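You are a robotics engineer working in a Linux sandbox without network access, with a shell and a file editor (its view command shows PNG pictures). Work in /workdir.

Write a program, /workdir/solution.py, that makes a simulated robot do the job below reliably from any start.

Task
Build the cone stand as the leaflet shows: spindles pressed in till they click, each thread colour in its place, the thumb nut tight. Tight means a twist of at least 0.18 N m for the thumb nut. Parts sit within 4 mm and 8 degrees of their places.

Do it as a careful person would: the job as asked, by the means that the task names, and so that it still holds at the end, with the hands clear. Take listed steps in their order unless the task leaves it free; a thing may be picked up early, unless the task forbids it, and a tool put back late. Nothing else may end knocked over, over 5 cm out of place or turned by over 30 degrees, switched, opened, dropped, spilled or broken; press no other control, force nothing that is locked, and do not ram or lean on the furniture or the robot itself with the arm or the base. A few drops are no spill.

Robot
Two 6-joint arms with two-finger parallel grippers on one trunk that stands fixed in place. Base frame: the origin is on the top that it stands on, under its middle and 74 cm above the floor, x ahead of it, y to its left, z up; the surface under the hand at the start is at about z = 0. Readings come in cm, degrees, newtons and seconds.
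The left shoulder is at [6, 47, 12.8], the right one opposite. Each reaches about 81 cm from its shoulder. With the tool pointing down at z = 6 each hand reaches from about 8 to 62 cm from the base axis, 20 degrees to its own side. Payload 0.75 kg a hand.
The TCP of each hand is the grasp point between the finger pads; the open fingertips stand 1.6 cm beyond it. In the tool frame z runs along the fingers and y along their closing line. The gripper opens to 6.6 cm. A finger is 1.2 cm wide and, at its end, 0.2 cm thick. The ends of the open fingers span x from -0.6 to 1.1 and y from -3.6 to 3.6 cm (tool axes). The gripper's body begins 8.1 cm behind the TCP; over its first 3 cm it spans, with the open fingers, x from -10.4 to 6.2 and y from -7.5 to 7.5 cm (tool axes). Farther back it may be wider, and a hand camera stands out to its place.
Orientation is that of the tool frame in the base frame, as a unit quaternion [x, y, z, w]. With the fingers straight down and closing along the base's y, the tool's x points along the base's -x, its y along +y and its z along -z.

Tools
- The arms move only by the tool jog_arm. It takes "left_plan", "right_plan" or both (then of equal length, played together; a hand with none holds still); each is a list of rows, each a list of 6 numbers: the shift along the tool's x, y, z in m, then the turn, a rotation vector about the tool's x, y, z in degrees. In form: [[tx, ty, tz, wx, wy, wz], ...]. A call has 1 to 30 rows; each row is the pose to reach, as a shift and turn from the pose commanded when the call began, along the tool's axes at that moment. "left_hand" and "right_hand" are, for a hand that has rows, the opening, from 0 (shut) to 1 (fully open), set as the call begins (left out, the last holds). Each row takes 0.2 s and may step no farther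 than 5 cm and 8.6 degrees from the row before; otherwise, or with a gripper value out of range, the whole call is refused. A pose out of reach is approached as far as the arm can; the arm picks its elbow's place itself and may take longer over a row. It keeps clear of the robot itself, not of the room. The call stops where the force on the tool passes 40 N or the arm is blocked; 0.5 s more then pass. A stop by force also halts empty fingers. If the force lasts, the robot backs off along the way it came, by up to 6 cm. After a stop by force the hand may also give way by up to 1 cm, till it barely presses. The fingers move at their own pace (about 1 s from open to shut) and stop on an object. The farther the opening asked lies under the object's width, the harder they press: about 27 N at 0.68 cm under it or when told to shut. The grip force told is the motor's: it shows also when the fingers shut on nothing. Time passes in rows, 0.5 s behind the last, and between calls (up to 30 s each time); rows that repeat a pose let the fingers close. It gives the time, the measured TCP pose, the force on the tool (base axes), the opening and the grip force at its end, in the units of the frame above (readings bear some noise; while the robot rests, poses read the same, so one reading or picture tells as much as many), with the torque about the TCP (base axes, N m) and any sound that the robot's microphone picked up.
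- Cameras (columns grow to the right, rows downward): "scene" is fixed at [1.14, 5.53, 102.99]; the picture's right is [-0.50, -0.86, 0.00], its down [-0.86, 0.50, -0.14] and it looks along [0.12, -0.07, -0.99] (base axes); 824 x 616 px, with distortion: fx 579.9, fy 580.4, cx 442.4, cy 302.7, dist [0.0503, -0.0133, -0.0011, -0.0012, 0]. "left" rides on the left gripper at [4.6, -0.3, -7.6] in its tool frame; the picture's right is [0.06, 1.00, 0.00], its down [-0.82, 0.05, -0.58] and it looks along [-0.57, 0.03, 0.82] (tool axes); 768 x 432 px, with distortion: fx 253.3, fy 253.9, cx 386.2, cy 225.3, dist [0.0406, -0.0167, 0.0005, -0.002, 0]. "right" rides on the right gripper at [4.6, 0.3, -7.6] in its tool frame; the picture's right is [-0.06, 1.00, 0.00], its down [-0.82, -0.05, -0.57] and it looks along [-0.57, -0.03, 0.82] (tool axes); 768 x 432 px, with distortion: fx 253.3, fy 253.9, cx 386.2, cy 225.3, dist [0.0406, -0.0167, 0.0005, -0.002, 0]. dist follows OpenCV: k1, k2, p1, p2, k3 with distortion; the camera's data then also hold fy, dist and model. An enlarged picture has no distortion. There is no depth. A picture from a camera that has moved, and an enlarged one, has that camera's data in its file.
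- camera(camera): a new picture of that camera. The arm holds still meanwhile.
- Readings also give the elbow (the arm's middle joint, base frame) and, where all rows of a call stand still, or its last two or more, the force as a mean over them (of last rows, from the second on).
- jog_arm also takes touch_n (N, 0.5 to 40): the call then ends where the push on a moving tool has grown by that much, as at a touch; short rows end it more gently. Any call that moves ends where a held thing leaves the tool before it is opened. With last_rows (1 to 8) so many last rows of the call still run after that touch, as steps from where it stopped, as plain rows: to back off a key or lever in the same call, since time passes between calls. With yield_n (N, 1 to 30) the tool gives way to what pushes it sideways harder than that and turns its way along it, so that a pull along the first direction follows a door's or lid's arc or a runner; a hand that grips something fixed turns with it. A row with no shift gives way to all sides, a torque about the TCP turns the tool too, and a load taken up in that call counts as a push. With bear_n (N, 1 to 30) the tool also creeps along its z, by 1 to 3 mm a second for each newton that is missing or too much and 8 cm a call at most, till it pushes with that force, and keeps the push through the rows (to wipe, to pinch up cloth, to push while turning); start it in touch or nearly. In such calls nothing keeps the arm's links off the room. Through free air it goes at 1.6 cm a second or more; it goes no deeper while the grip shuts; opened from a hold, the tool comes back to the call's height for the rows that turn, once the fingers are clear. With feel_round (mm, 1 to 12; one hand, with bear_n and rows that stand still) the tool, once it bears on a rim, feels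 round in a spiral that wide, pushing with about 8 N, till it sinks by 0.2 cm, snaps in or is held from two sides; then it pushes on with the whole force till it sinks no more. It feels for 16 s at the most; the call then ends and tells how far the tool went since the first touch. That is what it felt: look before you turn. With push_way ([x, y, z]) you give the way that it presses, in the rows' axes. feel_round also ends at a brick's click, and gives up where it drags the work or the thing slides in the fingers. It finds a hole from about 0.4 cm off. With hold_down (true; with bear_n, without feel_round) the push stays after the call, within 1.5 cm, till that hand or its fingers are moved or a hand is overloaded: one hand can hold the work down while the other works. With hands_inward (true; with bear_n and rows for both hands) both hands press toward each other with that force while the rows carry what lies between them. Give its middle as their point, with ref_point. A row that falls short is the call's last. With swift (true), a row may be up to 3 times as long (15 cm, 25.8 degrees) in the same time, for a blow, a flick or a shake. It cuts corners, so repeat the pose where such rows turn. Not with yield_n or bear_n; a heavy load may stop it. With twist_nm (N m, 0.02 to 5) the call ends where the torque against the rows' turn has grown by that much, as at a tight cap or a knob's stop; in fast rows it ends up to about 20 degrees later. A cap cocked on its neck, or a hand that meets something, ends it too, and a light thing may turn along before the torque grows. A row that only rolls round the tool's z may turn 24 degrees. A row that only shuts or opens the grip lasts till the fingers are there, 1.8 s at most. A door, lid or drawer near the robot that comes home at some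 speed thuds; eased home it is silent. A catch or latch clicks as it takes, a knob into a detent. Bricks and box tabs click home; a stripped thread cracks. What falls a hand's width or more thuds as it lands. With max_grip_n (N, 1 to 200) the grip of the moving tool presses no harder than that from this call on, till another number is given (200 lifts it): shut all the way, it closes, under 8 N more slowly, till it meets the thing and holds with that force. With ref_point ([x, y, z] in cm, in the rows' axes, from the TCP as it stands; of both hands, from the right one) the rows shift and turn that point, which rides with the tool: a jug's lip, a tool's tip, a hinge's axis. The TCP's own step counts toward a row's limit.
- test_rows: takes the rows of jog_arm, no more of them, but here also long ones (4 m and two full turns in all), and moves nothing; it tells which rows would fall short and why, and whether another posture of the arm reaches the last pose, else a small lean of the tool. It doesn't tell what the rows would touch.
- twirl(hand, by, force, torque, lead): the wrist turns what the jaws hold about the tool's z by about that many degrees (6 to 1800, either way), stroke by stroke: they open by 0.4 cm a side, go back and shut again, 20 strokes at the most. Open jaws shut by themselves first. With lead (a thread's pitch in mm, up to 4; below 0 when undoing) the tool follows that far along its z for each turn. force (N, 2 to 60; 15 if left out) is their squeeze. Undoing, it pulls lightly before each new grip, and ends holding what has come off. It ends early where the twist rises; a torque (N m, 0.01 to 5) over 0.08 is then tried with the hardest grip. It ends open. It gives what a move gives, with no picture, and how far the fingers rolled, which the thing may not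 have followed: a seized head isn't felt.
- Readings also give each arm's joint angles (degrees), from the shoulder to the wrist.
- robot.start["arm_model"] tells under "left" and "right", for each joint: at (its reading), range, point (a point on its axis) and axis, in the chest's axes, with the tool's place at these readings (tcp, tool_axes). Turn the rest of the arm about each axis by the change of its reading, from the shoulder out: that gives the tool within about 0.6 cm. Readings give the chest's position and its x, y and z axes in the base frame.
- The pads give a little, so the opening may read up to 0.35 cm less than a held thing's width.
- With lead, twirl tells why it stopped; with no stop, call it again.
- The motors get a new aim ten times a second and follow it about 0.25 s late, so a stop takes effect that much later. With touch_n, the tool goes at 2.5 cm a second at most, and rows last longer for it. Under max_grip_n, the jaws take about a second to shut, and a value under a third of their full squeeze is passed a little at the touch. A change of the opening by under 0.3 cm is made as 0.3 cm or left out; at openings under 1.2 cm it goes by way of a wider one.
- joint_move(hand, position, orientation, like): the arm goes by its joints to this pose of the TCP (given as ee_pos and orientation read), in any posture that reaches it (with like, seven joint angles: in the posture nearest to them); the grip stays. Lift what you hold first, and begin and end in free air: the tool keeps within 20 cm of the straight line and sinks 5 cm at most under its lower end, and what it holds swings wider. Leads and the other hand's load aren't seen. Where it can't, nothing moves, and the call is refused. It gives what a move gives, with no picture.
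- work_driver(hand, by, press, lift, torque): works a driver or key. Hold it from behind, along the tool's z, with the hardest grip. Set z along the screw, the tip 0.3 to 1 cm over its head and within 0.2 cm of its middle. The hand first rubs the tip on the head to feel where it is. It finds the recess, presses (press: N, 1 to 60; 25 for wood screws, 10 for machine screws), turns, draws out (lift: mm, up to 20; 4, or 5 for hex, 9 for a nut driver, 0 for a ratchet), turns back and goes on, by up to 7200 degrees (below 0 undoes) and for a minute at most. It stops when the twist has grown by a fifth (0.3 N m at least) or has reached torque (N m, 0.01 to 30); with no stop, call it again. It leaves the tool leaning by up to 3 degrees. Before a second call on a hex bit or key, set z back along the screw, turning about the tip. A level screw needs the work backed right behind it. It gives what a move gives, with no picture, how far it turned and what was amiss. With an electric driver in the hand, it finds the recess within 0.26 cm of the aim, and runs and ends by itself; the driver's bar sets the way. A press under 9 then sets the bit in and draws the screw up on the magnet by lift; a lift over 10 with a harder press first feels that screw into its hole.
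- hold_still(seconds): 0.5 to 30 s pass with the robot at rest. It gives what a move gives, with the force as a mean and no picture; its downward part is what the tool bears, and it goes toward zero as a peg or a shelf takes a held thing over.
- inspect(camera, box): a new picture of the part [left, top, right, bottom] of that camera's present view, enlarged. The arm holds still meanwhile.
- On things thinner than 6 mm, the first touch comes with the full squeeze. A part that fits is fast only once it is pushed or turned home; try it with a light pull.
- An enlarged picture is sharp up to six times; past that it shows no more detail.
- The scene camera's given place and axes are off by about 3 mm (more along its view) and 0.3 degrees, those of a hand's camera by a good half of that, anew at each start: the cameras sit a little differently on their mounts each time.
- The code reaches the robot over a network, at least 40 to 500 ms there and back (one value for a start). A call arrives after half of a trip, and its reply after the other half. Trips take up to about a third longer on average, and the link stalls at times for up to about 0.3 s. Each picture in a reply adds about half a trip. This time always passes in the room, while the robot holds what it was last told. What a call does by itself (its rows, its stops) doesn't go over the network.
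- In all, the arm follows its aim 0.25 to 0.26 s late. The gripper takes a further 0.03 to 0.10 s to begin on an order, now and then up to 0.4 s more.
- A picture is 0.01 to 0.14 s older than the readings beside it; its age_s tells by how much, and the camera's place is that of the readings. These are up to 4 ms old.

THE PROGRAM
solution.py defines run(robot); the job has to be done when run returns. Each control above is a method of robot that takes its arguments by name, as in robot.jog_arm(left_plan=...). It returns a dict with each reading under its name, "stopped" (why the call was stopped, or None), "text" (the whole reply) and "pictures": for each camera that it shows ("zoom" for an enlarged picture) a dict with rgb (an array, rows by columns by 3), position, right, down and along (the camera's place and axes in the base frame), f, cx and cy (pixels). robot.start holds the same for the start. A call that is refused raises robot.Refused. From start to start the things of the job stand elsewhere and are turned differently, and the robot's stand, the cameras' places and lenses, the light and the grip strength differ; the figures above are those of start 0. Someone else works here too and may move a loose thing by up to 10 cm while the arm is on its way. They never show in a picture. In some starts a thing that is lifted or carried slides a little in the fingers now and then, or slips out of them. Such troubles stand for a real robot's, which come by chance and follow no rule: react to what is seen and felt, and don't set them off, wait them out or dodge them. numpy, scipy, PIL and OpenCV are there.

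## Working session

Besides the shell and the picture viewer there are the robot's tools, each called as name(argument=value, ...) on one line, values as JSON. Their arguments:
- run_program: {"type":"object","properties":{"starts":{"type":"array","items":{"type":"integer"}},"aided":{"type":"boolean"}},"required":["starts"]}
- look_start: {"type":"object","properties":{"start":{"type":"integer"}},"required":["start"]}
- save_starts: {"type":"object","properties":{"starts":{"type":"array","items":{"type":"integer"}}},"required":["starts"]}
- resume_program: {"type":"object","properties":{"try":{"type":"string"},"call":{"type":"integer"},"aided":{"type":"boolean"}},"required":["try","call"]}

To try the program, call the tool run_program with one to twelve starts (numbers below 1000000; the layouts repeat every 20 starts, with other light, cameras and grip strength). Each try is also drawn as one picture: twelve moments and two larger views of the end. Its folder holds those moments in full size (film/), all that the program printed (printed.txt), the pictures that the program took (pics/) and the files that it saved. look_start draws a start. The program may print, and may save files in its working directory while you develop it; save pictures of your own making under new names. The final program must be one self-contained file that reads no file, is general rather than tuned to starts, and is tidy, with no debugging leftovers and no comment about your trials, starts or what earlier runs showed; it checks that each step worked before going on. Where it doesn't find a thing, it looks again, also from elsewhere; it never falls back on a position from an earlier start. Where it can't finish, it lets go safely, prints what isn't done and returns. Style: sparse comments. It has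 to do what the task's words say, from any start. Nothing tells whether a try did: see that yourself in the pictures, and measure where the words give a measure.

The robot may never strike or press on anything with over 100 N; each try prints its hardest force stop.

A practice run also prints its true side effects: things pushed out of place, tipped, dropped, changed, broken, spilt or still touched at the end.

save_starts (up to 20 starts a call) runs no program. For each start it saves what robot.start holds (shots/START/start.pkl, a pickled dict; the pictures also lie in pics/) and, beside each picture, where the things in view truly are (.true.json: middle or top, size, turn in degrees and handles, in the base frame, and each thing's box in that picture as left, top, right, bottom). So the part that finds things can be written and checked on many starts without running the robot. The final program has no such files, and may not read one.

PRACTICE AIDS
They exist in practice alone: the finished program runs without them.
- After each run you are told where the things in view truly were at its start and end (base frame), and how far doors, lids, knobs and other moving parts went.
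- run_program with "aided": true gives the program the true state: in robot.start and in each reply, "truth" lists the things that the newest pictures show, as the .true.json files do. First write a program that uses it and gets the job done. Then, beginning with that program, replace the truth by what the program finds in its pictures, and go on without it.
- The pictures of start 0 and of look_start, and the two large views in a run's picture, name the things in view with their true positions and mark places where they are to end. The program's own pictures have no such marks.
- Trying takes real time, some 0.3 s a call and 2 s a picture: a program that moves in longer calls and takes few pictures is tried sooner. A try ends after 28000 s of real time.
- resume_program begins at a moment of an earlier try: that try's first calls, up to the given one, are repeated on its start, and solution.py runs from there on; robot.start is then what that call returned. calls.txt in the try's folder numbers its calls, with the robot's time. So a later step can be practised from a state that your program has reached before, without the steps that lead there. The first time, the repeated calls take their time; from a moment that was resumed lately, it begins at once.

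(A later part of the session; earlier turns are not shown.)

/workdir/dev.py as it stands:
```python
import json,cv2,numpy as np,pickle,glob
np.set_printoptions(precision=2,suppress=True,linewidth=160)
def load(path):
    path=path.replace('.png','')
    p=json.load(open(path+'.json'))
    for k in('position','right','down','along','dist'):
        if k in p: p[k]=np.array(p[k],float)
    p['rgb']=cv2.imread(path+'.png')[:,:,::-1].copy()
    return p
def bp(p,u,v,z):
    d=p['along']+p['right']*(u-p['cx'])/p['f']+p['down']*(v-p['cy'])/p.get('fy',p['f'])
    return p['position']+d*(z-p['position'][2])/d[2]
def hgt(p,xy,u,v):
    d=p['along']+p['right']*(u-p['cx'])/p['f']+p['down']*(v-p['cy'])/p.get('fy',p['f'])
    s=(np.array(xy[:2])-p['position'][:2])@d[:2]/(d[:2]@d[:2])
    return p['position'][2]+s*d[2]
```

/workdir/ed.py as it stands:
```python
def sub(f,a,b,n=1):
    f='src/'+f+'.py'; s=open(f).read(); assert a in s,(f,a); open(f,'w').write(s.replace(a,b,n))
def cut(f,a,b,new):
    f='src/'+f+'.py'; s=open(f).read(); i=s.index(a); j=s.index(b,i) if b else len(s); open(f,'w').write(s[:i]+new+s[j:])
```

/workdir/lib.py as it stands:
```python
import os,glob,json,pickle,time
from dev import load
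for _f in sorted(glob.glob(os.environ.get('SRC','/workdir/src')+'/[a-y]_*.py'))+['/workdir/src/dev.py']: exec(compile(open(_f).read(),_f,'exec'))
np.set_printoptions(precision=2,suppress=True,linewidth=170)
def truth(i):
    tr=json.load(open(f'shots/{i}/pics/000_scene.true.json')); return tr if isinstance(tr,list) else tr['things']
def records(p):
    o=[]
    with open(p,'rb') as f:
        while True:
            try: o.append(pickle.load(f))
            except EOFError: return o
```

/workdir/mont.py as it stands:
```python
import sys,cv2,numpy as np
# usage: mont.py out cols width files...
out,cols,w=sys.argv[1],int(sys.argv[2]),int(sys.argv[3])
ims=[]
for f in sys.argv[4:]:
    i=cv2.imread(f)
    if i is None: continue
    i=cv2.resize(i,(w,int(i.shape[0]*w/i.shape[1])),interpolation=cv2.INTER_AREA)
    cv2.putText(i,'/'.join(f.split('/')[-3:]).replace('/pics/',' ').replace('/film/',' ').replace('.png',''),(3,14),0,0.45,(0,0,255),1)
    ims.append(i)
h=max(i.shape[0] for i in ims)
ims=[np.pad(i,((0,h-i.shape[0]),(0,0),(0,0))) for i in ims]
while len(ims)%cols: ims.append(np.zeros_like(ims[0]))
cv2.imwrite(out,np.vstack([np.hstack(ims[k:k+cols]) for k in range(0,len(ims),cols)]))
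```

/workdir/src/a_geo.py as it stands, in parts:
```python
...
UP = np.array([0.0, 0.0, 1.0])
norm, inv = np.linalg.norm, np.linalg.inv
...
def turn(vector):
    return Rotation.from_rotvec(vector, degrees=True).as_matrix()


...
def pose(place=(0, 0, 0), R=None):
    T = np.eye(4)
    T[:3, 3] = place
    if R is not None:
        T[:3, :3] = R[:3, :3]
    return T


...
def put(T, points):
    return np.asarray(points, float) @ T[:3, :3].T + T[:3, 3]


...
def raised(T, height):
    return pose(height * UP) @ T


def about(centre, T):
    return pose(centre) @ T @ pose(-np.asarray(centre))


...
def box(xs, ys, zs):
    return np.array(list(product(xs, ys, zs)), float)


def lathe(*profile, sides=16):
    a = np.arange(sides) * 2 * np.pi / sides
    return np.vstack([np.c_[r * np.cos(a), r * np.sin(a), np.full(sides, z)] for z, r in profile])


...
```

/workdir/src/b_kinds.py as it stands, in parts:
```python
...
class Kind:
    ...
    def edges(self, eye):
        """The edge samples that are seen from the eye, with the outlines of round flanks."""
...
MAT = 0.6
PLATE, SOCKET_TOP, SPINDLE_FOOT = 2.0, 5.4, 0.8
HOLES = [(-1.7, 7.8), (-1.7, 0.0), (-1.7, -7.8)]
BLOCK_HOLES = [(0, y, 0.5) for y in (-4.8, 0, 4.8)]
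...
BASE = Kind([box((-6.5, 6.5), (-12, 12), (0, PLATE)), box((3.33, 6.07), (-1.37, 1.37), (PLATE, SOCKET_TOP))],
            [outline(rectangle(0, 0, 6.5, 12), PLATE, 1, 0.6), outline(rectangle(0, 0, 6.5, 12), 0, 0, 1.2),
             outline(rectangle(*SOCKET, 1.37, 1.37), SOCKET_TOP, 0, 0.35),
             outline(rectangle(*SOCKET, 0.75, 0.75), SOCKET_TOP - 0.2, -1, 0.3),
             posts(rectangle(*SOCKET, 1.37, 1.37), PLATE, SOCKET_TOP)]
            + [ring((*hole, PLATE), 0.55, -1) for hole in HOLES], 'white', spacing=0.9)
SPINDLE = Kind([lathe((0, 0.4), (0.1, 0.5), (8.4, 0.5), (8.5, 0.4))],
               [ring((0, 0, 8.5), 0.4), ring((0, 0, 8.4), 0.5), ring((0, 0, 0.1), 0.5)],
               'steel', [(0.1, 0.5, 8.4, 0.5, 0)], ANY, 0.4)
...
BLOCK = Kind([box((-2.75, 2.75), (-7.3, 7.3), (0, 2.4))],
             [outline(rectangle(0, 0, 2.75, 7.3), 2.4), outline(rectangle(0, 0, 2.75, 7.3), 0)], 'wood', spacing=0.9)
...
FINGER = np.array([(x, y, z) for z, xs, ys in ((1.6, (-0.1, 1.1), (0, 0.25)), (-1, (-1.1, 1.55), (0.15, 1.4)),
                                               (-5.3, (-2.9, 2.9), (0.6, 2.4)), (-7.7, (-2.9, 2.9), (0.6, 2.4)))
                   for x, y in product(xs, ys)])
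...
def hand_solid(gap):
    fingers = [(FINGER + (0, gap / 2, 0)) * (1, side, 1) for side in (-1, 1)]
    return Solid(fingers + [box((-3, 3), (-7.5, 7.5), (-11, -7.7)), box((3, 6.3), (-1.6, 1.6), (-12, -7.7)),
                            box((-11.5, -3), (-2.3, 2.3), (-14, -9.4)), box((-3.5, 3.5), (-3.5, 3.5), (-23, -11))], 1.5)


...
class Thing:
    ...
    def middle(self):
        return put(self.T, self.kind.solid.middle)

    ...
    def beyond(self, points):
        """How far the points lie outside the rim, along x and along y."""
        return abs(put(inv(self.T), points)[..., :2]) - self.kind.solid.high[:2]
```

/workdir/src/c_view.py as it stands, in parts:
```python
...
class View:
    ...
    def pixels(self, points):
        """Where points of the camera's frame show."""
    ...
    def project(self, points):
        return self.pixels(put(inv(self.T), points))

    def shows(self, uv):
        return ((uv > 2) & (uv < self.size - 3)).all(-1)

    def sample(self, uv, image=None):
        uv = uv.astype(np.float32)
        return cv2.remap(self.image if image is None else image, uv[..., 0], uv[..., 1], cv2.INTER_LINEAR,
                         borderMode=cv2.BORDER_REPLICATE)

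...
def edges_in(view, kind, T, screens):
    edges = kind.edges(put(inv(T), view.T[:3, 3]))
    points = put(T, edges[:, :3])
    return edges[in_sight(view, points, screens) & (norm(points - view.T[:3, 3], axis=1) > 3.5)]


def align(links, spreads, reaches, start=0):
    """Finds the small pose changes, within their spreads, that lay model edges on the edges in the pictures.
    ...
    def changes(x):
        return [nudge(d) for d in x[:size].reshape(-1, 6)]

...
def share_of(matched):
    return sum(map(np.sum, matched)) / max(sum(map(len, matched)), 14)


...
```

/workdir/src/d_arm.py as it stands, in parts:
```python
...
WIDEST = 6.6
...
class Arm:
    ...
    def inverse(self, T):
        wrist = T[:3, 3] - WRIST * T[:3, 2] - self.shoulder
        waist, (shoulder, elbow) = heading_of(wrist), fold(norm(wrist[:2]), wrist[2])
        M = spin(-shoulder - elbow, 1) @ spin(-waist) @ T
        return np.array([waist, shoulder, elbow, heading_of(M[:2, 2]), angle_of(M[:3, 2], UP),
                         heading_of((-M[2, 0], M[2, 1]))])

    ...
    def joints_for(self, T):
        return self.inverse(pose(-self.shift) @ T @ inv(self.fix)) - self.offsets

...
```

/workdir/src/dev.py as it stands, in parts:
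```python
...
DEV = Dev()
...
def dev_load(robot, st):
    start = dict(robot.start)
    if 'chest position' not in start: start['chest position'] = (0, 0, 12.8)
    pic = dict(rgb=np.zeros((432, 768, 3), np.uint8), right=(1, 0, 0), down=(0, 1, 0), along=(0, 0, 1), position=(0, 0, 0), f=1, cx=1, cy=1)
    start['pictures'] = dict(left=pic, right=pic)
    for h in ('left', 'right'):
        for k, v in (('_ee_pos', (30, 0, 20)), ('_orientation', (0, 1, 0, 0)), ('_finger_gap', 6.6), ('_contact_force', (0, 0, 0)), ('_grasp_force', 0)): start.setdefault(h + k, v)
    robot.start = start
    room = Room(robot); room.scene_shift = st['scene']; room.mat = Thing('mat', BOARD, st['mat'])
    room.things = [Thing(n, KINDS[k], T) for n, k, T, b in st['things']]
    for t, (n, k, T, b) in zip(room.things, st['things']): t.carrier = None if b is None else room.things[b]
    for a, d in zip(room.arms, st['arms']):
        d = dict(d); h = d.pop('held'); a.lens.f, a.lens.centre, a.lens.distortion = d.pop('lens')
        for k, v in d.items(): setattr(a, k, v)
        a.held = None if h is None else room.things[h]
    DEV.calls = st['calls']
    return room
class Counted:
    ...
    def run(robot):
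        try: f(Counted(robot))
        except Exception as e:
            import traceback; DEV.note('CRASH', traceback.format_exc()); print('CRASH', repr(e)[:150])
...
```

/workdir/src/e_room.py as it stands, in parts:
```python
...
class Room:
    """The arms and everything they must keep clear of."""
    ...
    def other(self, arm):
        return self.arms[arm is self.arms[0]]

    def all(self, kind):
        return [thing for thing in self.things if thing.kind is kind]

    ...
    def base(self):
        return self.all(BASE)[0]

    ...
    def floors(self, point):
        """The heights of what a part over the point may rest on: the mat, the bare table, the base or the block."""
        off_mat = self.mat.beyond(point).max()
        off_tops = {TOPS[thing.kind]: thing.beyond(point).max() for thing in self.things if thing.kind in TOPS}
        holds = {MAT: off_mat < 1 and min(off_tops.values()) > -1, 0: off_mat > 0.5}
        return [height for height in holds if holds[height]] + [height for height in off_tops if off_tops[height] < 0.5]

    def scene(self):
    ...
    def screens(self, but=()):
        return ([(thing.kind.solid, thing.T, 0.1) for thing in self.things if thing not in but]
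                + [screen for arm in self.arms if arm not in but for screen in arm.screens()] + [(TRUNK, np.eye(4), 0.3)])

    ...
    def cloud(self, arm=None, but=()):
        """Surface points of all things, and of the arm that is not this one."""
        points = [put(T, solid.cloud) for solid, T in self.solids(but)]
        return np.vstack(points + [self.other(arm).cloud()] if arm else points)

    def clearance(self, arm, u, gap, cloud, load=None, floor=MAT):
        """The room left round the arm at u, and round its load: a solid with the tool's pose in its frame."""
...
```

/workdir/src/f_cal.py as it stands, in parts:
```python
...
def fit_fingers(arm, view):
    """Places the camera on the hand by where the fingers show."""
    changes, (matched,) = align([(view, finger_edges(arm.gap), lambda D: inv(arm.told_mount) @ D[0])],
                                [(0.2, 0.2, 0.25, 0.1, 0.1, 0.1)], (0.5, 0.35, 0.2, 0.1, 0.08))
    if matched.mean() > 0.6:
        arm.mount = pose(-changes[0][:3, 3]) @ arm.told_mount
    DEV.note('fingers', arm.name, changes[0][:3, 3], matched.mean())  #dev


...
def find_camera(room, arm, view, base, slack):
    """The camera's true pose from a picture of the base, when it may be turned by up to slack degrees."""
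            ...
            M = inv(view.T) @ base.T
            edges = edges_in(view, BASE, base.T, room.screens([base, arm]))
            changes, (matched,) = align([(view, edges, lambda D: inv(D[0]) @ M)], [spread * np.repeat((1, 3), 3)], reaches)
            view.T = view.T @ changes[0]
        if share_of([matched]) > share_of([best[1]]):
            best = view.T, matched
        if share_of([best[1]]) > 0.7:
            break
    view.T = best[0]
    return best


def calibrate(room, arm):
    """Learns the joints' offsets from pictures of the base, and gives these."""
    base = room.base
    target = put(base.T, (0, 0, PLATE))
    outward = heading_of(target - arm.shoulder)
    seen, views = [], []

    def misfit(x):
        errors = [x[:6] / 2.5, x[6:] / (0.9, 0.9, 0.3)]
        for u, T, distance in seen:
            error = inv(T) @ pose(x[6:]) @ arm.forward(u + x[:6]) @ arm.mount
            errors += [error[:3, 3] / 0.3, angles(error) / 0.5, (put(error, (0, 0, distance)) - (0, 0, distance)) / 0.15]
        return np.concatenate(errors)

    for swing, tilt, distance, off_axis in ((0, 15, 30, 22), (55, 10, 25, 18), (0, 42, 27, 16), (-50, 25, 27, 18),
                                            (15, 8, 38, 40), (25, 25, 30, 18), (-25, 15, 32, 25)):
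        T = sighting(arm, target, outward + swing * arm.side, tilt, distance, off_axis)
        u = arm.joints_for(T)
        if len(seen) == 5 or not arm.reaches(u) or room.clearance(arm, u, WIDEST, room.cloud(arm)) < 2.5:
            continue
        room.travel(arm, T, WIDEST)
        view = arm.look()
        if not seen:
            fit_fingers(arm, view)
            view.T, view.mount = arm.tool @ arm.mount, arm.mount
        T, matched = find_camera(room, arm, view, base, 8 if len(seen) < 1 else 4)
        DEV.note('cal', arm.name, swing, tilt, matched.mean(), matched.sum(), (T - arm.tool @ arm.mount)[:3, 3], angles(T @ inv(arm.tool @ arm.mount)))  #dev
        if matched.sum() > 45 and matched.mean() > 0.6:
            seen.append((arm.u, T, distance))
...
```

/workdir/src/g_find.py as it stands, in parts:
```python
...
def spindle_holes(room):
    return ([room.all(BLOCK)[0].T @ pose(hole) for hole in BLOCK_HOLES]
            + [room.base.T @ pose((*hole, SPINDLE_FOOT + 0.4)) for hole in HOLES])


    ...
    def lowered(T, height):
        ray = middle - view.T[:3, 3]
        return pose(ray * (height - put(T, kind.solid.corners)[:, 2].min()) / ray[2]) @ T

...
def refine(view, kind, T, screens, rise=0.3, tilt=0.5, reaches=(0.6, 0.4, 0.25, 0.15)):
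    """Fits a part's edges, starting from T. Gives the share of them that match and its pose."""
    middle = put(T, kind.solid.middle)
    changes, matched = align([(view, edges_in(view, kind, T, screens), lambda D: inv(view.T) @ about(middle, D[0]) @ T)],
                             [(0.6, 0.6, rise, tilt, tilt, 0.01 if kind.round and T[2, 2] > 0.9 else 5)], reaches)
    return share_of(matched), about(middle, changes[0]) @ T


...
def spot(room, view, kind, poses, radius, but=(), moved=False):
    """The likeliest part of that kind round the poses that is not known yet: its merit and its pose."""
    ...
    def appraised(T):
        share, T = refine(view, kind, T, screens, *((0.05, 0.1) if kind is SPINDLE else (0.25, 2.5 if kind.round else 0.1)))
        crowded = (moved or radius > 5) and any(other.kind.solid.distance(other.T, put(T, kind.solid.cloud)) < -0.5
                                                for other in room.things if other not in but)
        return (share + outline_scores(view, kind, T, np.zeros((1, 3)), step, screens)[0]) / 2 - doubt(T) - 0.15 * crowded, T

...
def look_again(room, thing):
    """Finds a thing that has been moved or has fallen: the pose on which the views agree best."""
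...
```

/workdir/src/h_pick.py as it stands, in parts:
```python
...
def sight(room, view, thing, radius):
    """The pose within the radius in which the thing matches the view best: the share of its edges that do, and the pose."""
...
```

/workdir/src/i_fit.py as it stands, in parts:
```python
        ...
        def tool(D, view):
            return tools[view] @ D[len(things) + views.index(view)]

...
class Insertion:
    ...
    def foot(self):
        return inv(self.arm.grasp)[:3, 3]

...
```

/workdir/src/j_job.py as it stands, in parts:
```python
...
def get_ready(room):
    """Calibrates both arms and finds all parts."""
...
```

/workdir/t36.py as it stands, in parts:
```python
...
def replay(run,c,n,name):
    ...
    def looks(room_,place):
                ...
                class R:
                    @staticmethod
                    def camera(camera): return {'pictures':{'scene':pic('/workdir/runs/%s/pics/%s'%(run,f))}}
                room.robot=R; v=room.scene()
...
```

View /tmp/c.png

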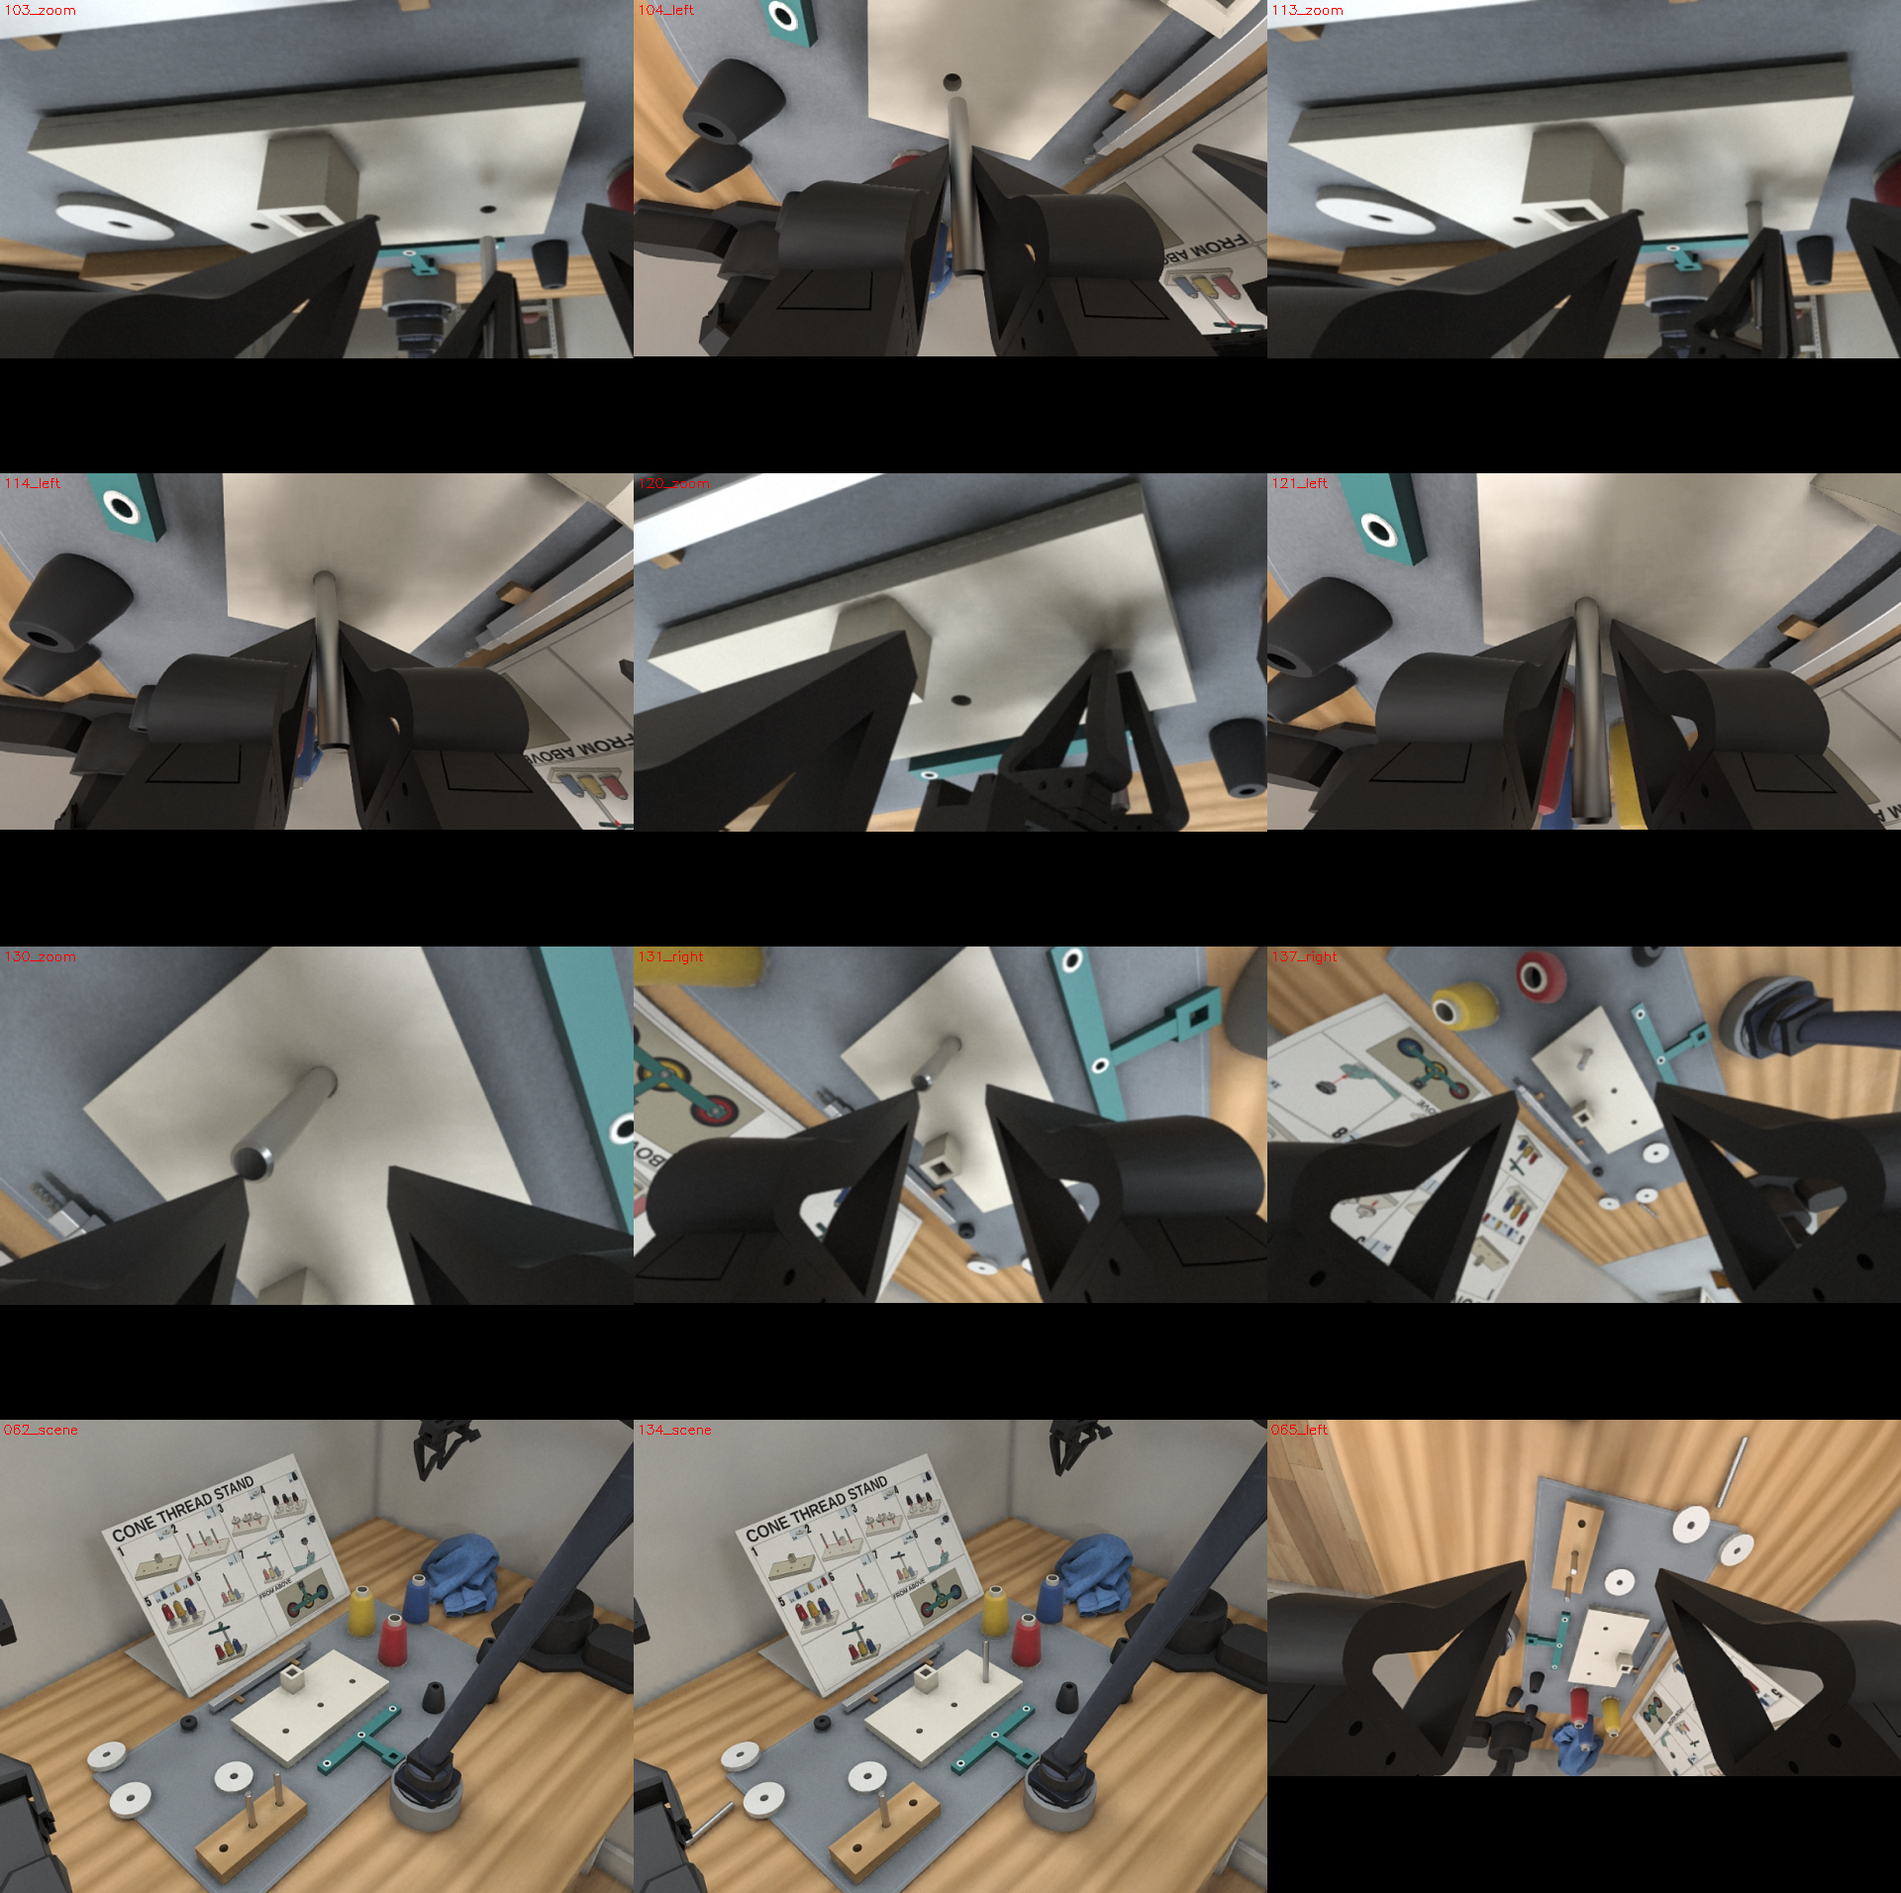

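save_starts(starts=[262,211,238,278])

```text
shots/262: start.pkl, pics/000_scene.true.json, pics/000_right.true.json, pics/000_left.true.json
shots/211: start.pkl, pics/000_scene.true.json, pics/000_right.true.json, pics/000_left.true.json
shots/238: start.pkl, pics/000_scene.true.json, pics/000_right.true.json, pics/000_left.true.json
shots/278: start.pkl, pics/000_scene.true.json, pics/000_right.true.json, pics/000_left.true.json
```

```bash
cd /workdir; cat > t62.py <<'E'
# replays recorded pictures of a run without notes
from lib import *
from dev import load as pic
class Tape:
    class Refused(Exception): pass
    def __init__(s,run):
        s.start=pickle.load(open('/workdir/shots/%s/start.pkl'%run.split('start')[1],'rb')); s.d='/workdir/runs/%s/pics/'%run
        s.files=sorted((f for f in os.listdir(s.d) if f.endswith('png') and not f.startswith('000')),key=lambda f:int(f.split('_')[0])); s.k=0
    def seek(s,n): s.k=[int(f.split('_')[0]) for f in s.files].index(n)
    def camera(s,camera,box=None):
        f=s.files[s.k]; name='zoom' if box else camera
        assert name in f,(name,f)
        s.k+=1; return {'pictures':{name:pic(s.d+f)}}
    inspect=camera
def travel(room,arm,goal,gap=None,alone=False):
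    if np.shape(goal)==(4,4): arm.fix=np.eye(4); goal=arm.joints_for(goal)
    arm.u=np.array(goal); arm.gap=gap or arm.gap
Room.travel=travel
def ready(run):
    os.makedirs('/tmp/w',exist_ok=True); os.chdir('/tmp/w'); tape=Tape(run); room=Room(tape); DEV.room=room
    get_ready(room); return tape,room
def held_view(tape,room,n,arm=None):
    tape.seek(n); v=View(pic(tape.d+tape.files[tape.k]))
    arm=arm or min(room.arms,key=lambda a:norm(a.shoulder-v.T[:3,3])); arm.u=arm.inverse(v.T@inv(arm.told_mount))
    v.T,v.mount,v.hand=arm.tool@arm.mount,arm.mount,hand_solid(round(arm.gap,1)); return v
def show(v,items,path,scale=2):
    im=cv2.resize(v.image[:,:,::-1].astype(np.uint8),None,fx=scale,fy=scale)
    for kind,T,c in items:
        for p in v.project(put(T,kind.edges(put(inv(T),v.T[:3,3]))[:,:3])): cv2.circle(im,tuple(((p+.5)*scale).astype(int)),2,c,-1)
    cv2.imwrite(path,im)
E
sed -n 1,40p src/dev.py; cat > t63.py <<'E'
from t62 import *
tape,room=ready('026_start262')
for t in room.things: print(t.name,t.middle)
print(tape.files[tape.k])
L,R=room.arms; A,C,B=sorted(room.all(SPINDLE),key=lambda t:-t.middle[1])
hole=min(HOLES,key=lambda h:put(room.base.T,(*h,0))[1]); B.T=room.base.T@pose((*hole,SPINDLE_FOOT+0.5)); B.carrier=None
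R.gap=3.2
for n,r in((130,2.5),(131,13)):
    v=held_view(tape,room,n,R); s,T=sight(room,v,B,r); print(n,s,T is not None and (inv(B.T)@T)[:3,2:].T, spot(room,v,SPINDLE,[B.T],r,[B])[0])
    s2,T2=refine(v,SPINDLE,B.T,room.screens([B]),0.4,8); print('  free',s2,(inv(B.T)@T2)[:3,2:].T)
    show(v,[(SPINDLE,B.T,(0,0,255)),(BASE,room.base.T,(255,0,0)),(SPINDLE,T2,(0,255,0))],'/tmp/s%d.png'%n)
E
python3 t63.py && python3 mont.py /tmp/c.png 2 900 /tmp/s130.png /tmp/s131.png
```

```text
class Dev:
    skip = (); first = 0; calls = 0; truth = []; now = 0
    def stage(self, room, tag):
        dev_save(room, tag); self.troubles = max(self.troubles - 1, 0)
    def trouble(self, room, error):
        self.note('TROUBLE', repr(error)[:150], 'call', self.calls); dev_truth('trouble', [getattr(error, 'thing', Thing('none', 0, 0)).name])
        self.troubles += 1; self.crash(error)
        assert self.troubles < self.most
    def crash(self, error):
        import traceback
        if not isinstance(error, Trouble): self.note('CRASH', traceback.format_exc())
    def nut(self, arm, tag):
        o = []
        for t in arm.reply.get('truth') or []:
            if t['name'] == 'thumb nut': o += [t['centre'], t['yaw']]
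            if t['name'] in ('cone stand base', 'thread guide bar'): o += [t['name'][-3:], t['yaw'], t['tilt']]
        self.note(tag[:60], *o, 'Fz', arm.force[2], 'Tz', arm.reply[arm.name + '_ft_torque'][2], 'gap', arm.gap, arm.reply[arm.name + '_grasp_force'])
    def nut_test(self, *a): pass
    on = False; troubles = 0; most = 5; n = 0; log = []; tag = ''
    def overlay(self, links, D, matched, owner):
        self.last = (links, D, matched, owner)
    def draw(self, name):
        links, D, matched, owner = self.last; ims = {}
        for k, (view, edges, place) in enumerate(links):
            im = ims.setdefault(id(view), view.rgb[:, :, ::-1].copy())
            if len(edges):
                for p, ok in zip(view.trace(place(D), edges)[0], matched[owner == k]):
                    cv2.circle(im, (int(p[0] * 16), int(p[1] * 16)), 20, (0, 200, 0) if ok else (0, 0, 255), -1, cv2.LINE_AA, 4)
        for j, im in enumerate(ims.values()):
            cv2.imwrite('%s_%d.jpg' % (name, j), im)
    def shot(self, tag):
        self.n += 1; self.draw('f%03d_%s' % (self.n, tag.replace(' ', '')))
    def note(self, *a):
        with open('notes.txt', 'a') as f:
            f.write(' '.join(np.array2string(np.asarray(x), precision=2, suppress_small=True, max_line_width=300) if isinstance(x, (np.ndarray, float, np.floating)) else str(x) for x in a) + '\n')
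    def heard(self, arm):
        extra = [l for l in arm.reply['text'].split('\n') if not l.startswith(('left_', 'right_', 'time', 'chest')) and 'joints allow' not in l]
        if extra: self.note('  !!', arm.name, 'call', self.calls, ' / '.join(extra)[:200])
    def keep(self, name, x):
        import pickle
base [24.86 -2.25  3.3 ]
leaflet [ 50.49 -10.71  13.41]
spindle block [13.01 20.44  1.98]
spindle [13.06 15.64  5.53]
spindle [13.01 20.44  5.53]
spindle [12.96 25.24  5.53]
red cone [ 23.69 -21.61   5.18]
guide bar [10.83 -2.31  1.31]
foam pad [40.66 26.3   0.38]
foam pad [22.67 16.29  1.08]
foam pad [30.33 28.56  1.04]
cone holder [ 10.56 -16.31   2.8 ]
mast [36.38 -0.83  1.98]
thumb nut [36.4  14.21  1.34]
yellow cone [ 33.26 -23.68   5.51]
cone holder [  4.98 -24.5    2.4 ]
cone holder [ 10.44 -32.4    2.85]
blue cone [ 27.97 -33.81   5.69]
046_scene.png
130 0 False 0.3986634867018964
  free 0.34177215189873417 [[ 0.05 -0.12  0.99]
 [-0.17  1.06  0.14]]
131 0.2857142857142857 [[-0.   -0.    1.  ]
 [12.24 12.26 -1.29]] 0.477528755007119
  free 0.26582278481012656 [[-0.15 -0.04  0.99]
 [ 1.7   0.3   0.13]]
```

```bash
cd /workdir; diff -rq src old/src_026; cmp solution.py old/final_026.py; ls -la /tmp/c.png /tmp/s130.png
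```

```text
-rw-r--r-- 1 agent agent  954024 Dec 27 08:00 /tmp/c.png
-rw-r--r-- 1 agent agent 1017806 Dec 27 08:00 /tmp/s130.png
```

View /tmp/c.png

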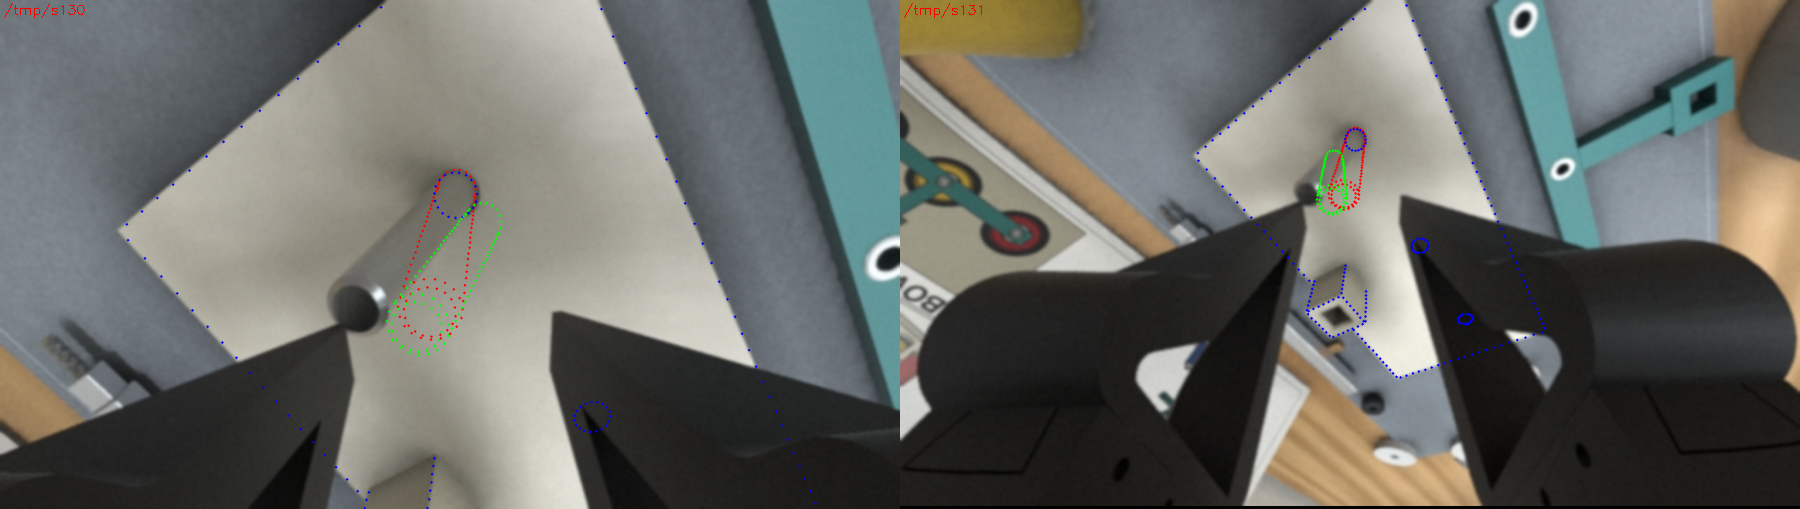

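```bash
cd /workdir; grep -n "def spindle_holes" -A45 src/g_find.py | cut -c1-170 | grep -n -E "dev|SPINDLE|spindle"; grep -n "def looks_round" -A48 src/g_find.py | cut -c1-190; sed -n 1,48p src/f_cal.py | cut -c1-170 | grep -n -E "dev|def "; cat t36.py | head -50; cat t53.py | head -20
```

```text
1:18:def spindle_holes(room):
3:20-            + [room.base.T @ pose((*hole, SPINDLE_FOOT + 0.4)) for hole in HOLES])
19:36-    if kind is SPINDLE and upright:
21:38-        rests = [hole[:3, 3] for hole in spindle_holes(room)] + [np.r_[foot[:2], height] for height in room.floors(foot)]
182:def looks_round(room, place):
183-    """Pictures of the table: by the scene camera with the arms out of the way, then by the free hands' cameras."""
184-    for arm in room.arms:
185-        room.park(arm)
186-    yield room.scene()
187-    for arm in sorted(room.arms, key=lambda arm: norm(arm.shoulder - place)):
188-        if not arm.held:
189-            yield from overview(room, arm, [place])
190-            room.park(arm)
191-
192-
193-def look_again(room, thing):
194-    """Finds a thing that has been moved or has fallen: the pose on which the views agree best."""
195-    kind, own = thing.kind, [thing] + room.riders(thing)
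196-    holes = [T for T in spindle_holes(room) if kind is SPINDLE and not room.taken(put(T, 4 * UP), own)]
197-    searches = [([T], 1.5, False) for T in [thing.T] + holes]
198-    searches += [(stances(kind, thing.middle, True), 14, True), (stances(kind, room.mat.middle), 46, True)]
199-    if kind.round:
200-        searches += [(stances(kind, room.all(support)[0].middle, True, top), 11, True) for support, top in TOPS.items()]
201-    views, guesses = [], []
202-    for view in looks_round(room, thing.middle):
203-        refresh(room, view)
204-        screens = room.screens(own)
205-        for T, moved, merits in guesses:
206-            if visible(view, kind, T, screens) > 0.6:
207-                merits.append(spot(room, view, kind, [T], 1.5, own, moved)[0])
208-        for poses, radius, moved in searches + [(stances(kind, room.mat.middle, True), 44, True)] * (not views):
209-            merit, T = spot(room, view, kind, poses, radius, own, moved)
210-            if merit: DEV.note('again', thing.name, radius, len(poses), DEV.cands, merit, put(T, kind.solid.middle), T[:3, 2], room.novelty(put(T, kind.solid.cloud[::5])))  #dev
211-            if merit > 0.55:
212-                guesses.append((T, moved, [merit] + [spot(room, other, kind, [T], 1.5, own, moved)[0] for other, hiding in views
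213-                                                     if visible(other, kind, T, hiding) > 0.6]))
214-            if merit > 0.85:
215-                break
216-        views.append((view, screens))
217-        rating, T = likeliest([((sum(merits) + max(merits) + 0.4) / (len(merits) + 2), T) for T, _, merits in guesses])
218-        DEV.note('rating', rating, rating and put(T, kind.solid.middle))  #dev
219-        if rating > 0.7:
220-            break
221-    if rating > 0.52 and (kind is not BASE or norm((T - thing.T)[:2]) > 1.5):
222-        room.move(thing, T)
223-        thing.carrier = None
224-
225-
3:def fit_fingers(arm, view):
9:    DEV.note('fingers', arm.name, changes[0][:3, 3], matched.mean())  #dev
12:def sighting(arm, target, heading, tilt, distance, off_axis=16):
18:def find_camera(room, arm, view, base, slack):
# replays look_again on recorded pictures: t36.py RUN... ; only the first loss after each drop
from t25 import *
import time
def cases(run):
    L=open('/workdir/runs/%s/notes.txt'%run).read().split('\n'); out=[]
    for i,l in enumerate(L):
        if l.startswith('STATE lost'):
            c=int(l.split()[1][4:]); j=next((j for j in range(i,len(L)) if L[j].startswith('REFOUND')),None)
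            if j is None: continue
            n=sum(x.startswith('rating') for x in L[i:j]); name=L[j][8:L[j].index('[')].strip()
            dropped=any(x.startswith('DROPPED') or 'left the tool' in x for x in L[max(i-9,0):i])
            out.append((c,n,name,dropped,L[j],[x for x in L[j+1:j+4] if 'TRUE refound' in x]))
    return out
def replay(run,c,n,name):
    os.chdir('/workdir'); room=load(run,'lost%d'%c); room.first_scene=pickle.load(open('runs/%s/state_ready.pkl'%run,'rb'))['first']
    cand=[t for t in room.things if t.name==name and not t.carrier]
    thing=cand[0] if len(cand)==1 else None
    if thing is None:
        prev=[f for f in os.listdir('runs/'+run) if f=='state_ready.pkl']; r0=load(run,'ready')
        thing=max(cand,key=lambda t:norm(t.T-r0.things[room.things.index(t)].T))
    def looks(room_,place):
        k=0
        for cc,f,r,arm,v,tr in frames(run,lambda cc,f:cc>c):
            for a,b in zip(room.arms,r.arms): a.u,a.gap,a.fix=b.u,b.gap,b.fix
            if arm is None:
                class R:
                    @staticmethod
                    def camera(camera): return {'pictures':{'scene':pic('/workdir/runs/%s/pics/%s'%(run,f))}}
                room.robot=R; v=room.scene()
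            k+=1; looks.k=k; yield v
            if k==n: return
    lib.looks_round=looks; lib.look_again(room,thing); return room,thing,looks.k
if __name__=='__main__':
    only=os.environ.get('ONLY')
    for run in sys.argv[1:]:
        for c,n,name,dropped,old,tr in cases(run):
            if (only and only not in name) or not (dropped or os.environ.get('ALL')) or (os.environ.get('CALL') and int(os.environ['CALL'])!=c): continue
            open('/tmp/w/notes.txt','a').write('==== %s %d\n'%(run,c)); t0=time.time(); room,thing,k=replay(run,c,n,name)
            P=[(np.array(eval(x[x.index('['):x.index(']')+1])),x[x.index(']')+1:]) for x in tr]
            P=[p for p in P if all(norm(p[0]-o.middle)>1 for o in room.things if o is not thing and o.kind is thing.kind)]
            print(run[-3:],c,name,'views %d/%d'%(k,n),thing.middle.round(1),'%.2f'%thing.T[2,2],'| true',*[(p[0].tolist(),p[1][:10]) for p in P],'ERR %.1f'%min([norm(p[0]-thing.middle) for p in P],default=-1),'%.0fs'%(time.time()-t0),flush=True)
from t36 import *
import glob
for d in sorted(glob.glob('/workdir/runs/02[0-4]_start*')):
    run=os.path.basename(d)
    try: C=cases(run)
    except Exception as e: continue
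    for c,n,name,dropped,old,tr in C:
        if dropped: print(run[:3],run[-3:],c,name[-7:],n,re.sub(' +',' ',old[old.index('['):]),'|',*[re.sub(' +',' ',x[x.index('['):x.rindex('[')]) for x in tr if name!='spindle' or ' 90 ' in x or ' 9' in x[x.index(']'):x.rindex('[')][-5:]])
```

```bash
cd /workdir; python3 - <<'E'
from ed import *
sub('g_find',"""        rests = [hole[:3, 3] for hole in spindle_holes(room)] + [np.r_[foot[:2], height] for height in room.floors(foot)]
        return [lowered(T, rest[2]) for rest in rests if norm((foot - rest) * (1, 1, 3)) < 2.5]
""","""        holes = [hole for hole in spindle_holes(room) if norm((foot - hole[:3, 3]) * (1, 1, 3)) < 2.5]
        heights = [hole[2, 3] for hole in holes] + [height for height in room.floors(foot) if abs(foot[2] - height) < 0.83]
        leaning = [hole @ about(0.4 * UP, pose(R=turn(tilt))) for hole in holes if room.base.beyond(hole[:3, 3]).max() < 0
                   for tilt in lathe((0, 5), (0, 10), sides=10)]  # one that has not clicked stands loose
        return [lowered(T, height) for height in heights] + leaning
""")
sub('g_find',"""        share, T = refine(view, kind, T, screens, *((0.05, 0.1) if kind is SPINDLE else (0.25, 2.5 if kind.round else 0.1)))
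""","""        free = kind.round and (kind is not SPINDLE or 0.8 < T[2, 2] < 0.999)
        share, T = refine(view, kind, T, screens, 0.05 if kind is SPINDLE else 0.25, 2.5 if free else 0.1)
""")
sub('g_find',"""44, True)] * (not views):""","""44, True)] * (len(views) != 1):""")
cut('f_cal',"def find_camera","    view.T = best[0]",'''def find_camera(room, arm, view, base, slack):
    """The camera's true pose from a picture of the base, when it may be shifted, and turned by up to slack degrees."""
    tone = cv2.GaussianBlur(view.tone('white'), (0, 0), 1.5)
    rim = BASE.fixed[(BASE.fixed[:, 9] == 1)]
    sweep = np.arange(-slack, slack + 0.1, 0.7)
    turns = turn(box(sweep, sweep, np.linspace(-slack, slack, 7) * 0.7))
    fingers = np.zeros(tone.shape, np.float32)
    for finger in np.split(hand_solid(round(arm.gap, 1)).corners[:2 * len(FINGER)], 2):
        corners = put(inv(arm.mount), finger[finger[:, 2] > -6])
        cv2.fillConvexPoly(fingers, cv2.convexHull(view.pixels(corners).astype(np.int32)), 1)

    def guesses(start):
        sides = (put(inv(start) @ base.T, rim[:, :3] + side * 0.4 * rim[:, 6:9]) for side in (-1, 1))
        inner, outer = (view.pixels(np.einsum('kij,nj->kni', turns, points)) for points in sides)
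        clear = view.shows(outer) & (view.sample(inner, fingers) + view.sample(outer, fingers) == 0)
        scores = np.where(clear, np.tanh(view.sample(inner, tone) - view.sample(outer, tone)), 0.4).mean(1)
        for _ in range(4):
            R = turns[scores.argmax()]
            scores[norm(turns - R, axis=(1, 2)) < 0.08] = -1
            yield start @ pose(R=R.T)

    starts = [view.T] + [pose(shift) @ view.T for shift in lathe((0, 2.8), sides=6)]
    best = view.T, np.zeros(1, bool)
    for guess in (guess for start in starts for guess in guesses(start)):
        view.T = guess
        for spread, reaches in ((1.5, (1.0, 0.7, 0.5, 0.3)), (0.7, (0.3, 0.2, 0.15))):
            M = inv(view.T) @ base.T
            edges = edges_in(view, BASE, base.T, room.screens([base, arm]))
            changes, (matched,) = align([(view, edges, lambda D: inv(D[0]) @ M)], [spread * np.repeat((1, 3), 3)], reaches)
            view.T = view.T @ changes[0]
        if share_of([matched]) > share_of([best[1]]):
            best = view.T, matched
        if share_of([best[1]]) > 0.78:
            break
''')
sub('f_cal',"""    seen, views = [], []

    def misfit(x):
        errors = [x[:6] / 2.5, x[6:] / (0.9, 0.9, 0.3)]
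""","""    ray = room.changes[0].T[:3, 3] - target
    doubt = max(0.9, 0.006 * ray @ ray / ray[2])  # of the base's place as the scene camera gives it
    arm.offsets, arm.shift = np.zeros(6), room.other(arm).shift * (doubt > 1.5)
    seen, views = [], []

    def misfit(x):
        errors = [x[:6] / 2.5, x[6:] / (doubt, doubt, 0.3)]
""")
sub('f_cal',"""    for swing, tilt, distance, off_axis in ((0, 15, 30, 22), (55, 10, 25, 18), (0, 42, 27, 16), (-50, 25, 27, 18),
                                            (15, 8, 38, 40), (25, 25, 30, 18), (-25, 15, 32, 25)):
""","""    sights = [(0, 15, 30, 22), (55, 10, 25, 18), (0, 42, 27, 16), (-50, 25, 27, 18), (15, 8, 38, 40), (25, 25, 30, 18),
              (-25, 15, 32, 25)]
    spares = list(product((40, -20, 15), (35, 22), (29,), (18,)))
    for index, (swing, tilt, distance, off_axis) in enumerate(sights + spares):
""")
sub('f_cal',"""        if len(seen) == 5 or not arm.reaches(u) or room.clearance(arm, u, WIDEST, room.cloud(arm)) < 2.5:
            continue
""","""        enough = len(seen) >= (5 if index < len(sights) else 3)
        if enough or not arm.reaches(u) or room.clearance(arm, u, WIDEST, room.cloud(arm)) < 2.5:
            continue
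""")
sub('f_cal',"matched.mean() > 0.6:\n            seen","matched.mean() > 0.7:\n            seen")
E
python3 t61.py | tail -12; python3 t63.py | tail -4
```

```text
7 8 0.8583333333333333 206 [-2.71  1.87  0.17] [-1.5  -0.57  2.88]
7 4 0.8577405857740585 205 [-2.72  1.87  0.16] [-1.5  -0.58  2.89]
7 12 0.8583333333333333 206 [-2.72  1.87  0.17] [-1.49 -0.57  2.88]
9 8 0.8476190476190476 178 [-2.63  1.74 -0.04] [-1.92 -1.05  2.52]
9 4 0.8380952380952381 176 [-2.63  1.72 -0.03] [-1.9  -1.04  2.53]
9 12 0.8380952380952381 176 [-2.62  1.72 -0.04] [-1.9  -1.03  2.52]
12 8 0.9023255813953488 194 [-2.3   2.26  0.25] [-1.03 -0.03  2.98]
12 4 0.9069767441860465 195 [-2.3   2.26  0.25] [-1.03 -0.02  2.98]
12 12 0.8976744186046511 193 [-2.29  2.26  0.25] [-1.03 -0.01  2.98]
14 8 0.9442231075697212 237 [-2.48  2.06  0.41] [-1.8  -0.21  2.49]
14 4 0.9442231075697212 237 [-2.49  2.07  0.41] [-1.81 -0.22  2.49]
14 12 0.9442231075697212 237 [-2.49  2.07  0.41] [-1.81 -0.22  2.49]
131 0.6962025316455697 [[-0.11 -0.15  0.98]
 [-0.1   0.07 -0.08]] 0.6465211415592628
  free 0.26582278481012656 [[-0.15 -0.04  0.99]
 [ 1.7   0.3   0.13]]
```

```bash
cd /workdir; python3 - <<'E'
from ed import *
sub('f_cal',"room.other(arm).shift * (doubt > 1.5)","room.other(arm).shift")
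E
cat >> t63.py <<'E'
import time
def again(thing,first,n):
    tape.seek(first)
    def looks(room_,place):
        for k in range(n):
            f=tape.files[tape.k]
            for a in room.arms: a.u=a.home.copy(); a.gap=6.6
            if 'scene' in f: v=room.scene()
            else: v=held_view(tape,room,int(f[:3]),room.arms['right' in f]); tape.k+=1
            looks.k=k+1; yield v
    lib.looks_round=looks; t0=time.time(); lib.look_again(room,thing); print(first,looks.k,thing.middle,thing.T[:3,2],'%.0fs'%(time.time()-t0),flush=True)
import lib
b0=room.all(BLOCK)[0].T@pose(BLOCK_HOLES[0]); B0=B.T; B.T=min((room.all(BLOCK)[0].T@pose(h) for h in BLOCK_HOLES),key=lambda T:T[1,3])
A0=raised(A.T,MAT-A.T[2,3]); A.T=A0; A.carrier=None
again(A,62,9)
A.T=A0; B.T=B0
again(B,134,9)
E
(python3 t63.py | tail -9) & (timeout 500 python3 t36.py $(cd runs; ls -d 025_start*) 2>&1 | cut -c1-200); wait
```

```text
 [-0.25  0.   -0.08]] 0.7559657591053202
  free 0.34177215189873417 [[ 0.06 -0.11  0.99]
 [-0.19  1.05  0.13]]
131 0.6962025316455697 [[-0.11 -0.15  0.98]
 [-0.1   0.07 -0.08]] 0.6465270424190955
  free 0.3037974683544304 [[ 0.1  -0.14  0.99]
 [-0.36  1.08  0.11]]
62 9 [15.28 23.94  3.5 ] [-0.01 -1.   -0.  ] 89s
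134 2 [ 23.74 -10.65   6.04] [ 0.08 -0.1   0.99] 22s
220 428 mast views 6/6 [36.7 -1.7  1.9] 0.00 | true ([37.0, -1.5, 2.0], ' 30. 90 [1') ERR 0.4 216s
224 399 red cone views 1/1 [ 32.2 -14.6   5.3] 1.00 | true ([32.8, -14.8, 5.4], ' -110. 0 [') ([33.2, 2.1, 8.4], ' -79. 0 [3') ([45.5, -26.8, 5.4], ' 98. 0 [0.') ERR 0.7 1s
232 491 blue cone views 3/3 [ 33.3 -22.6   2.6] -0.08 | true ([32.7, 7.4, 8.4], ' -89. 0 [3') ([32.8, -0.7, 8.4], ' 25. 0 [3.') ([32.9, -22.0, 2.9], ' -160. 95 ') ERR 0.8 44s
234 492 blue cone views 9/9 [ 44.9 -24.    2.9] -0.11 | true ([28.5, 11.6, 8.4], ' -116. 0 [') ([28.8, 3.8, 8.4], ' 134. 0 [3') ([45.3, -23.6, 2.9], ' 107. 95 [') ERR 0.5 158s
255 266 cone holder views 1/1 [ 21.5 -31.5   2.2] 1.00 | true ([21.4, -31.3, 2.3], ' 52. 0 [0.') ERR 0.2 3s
```

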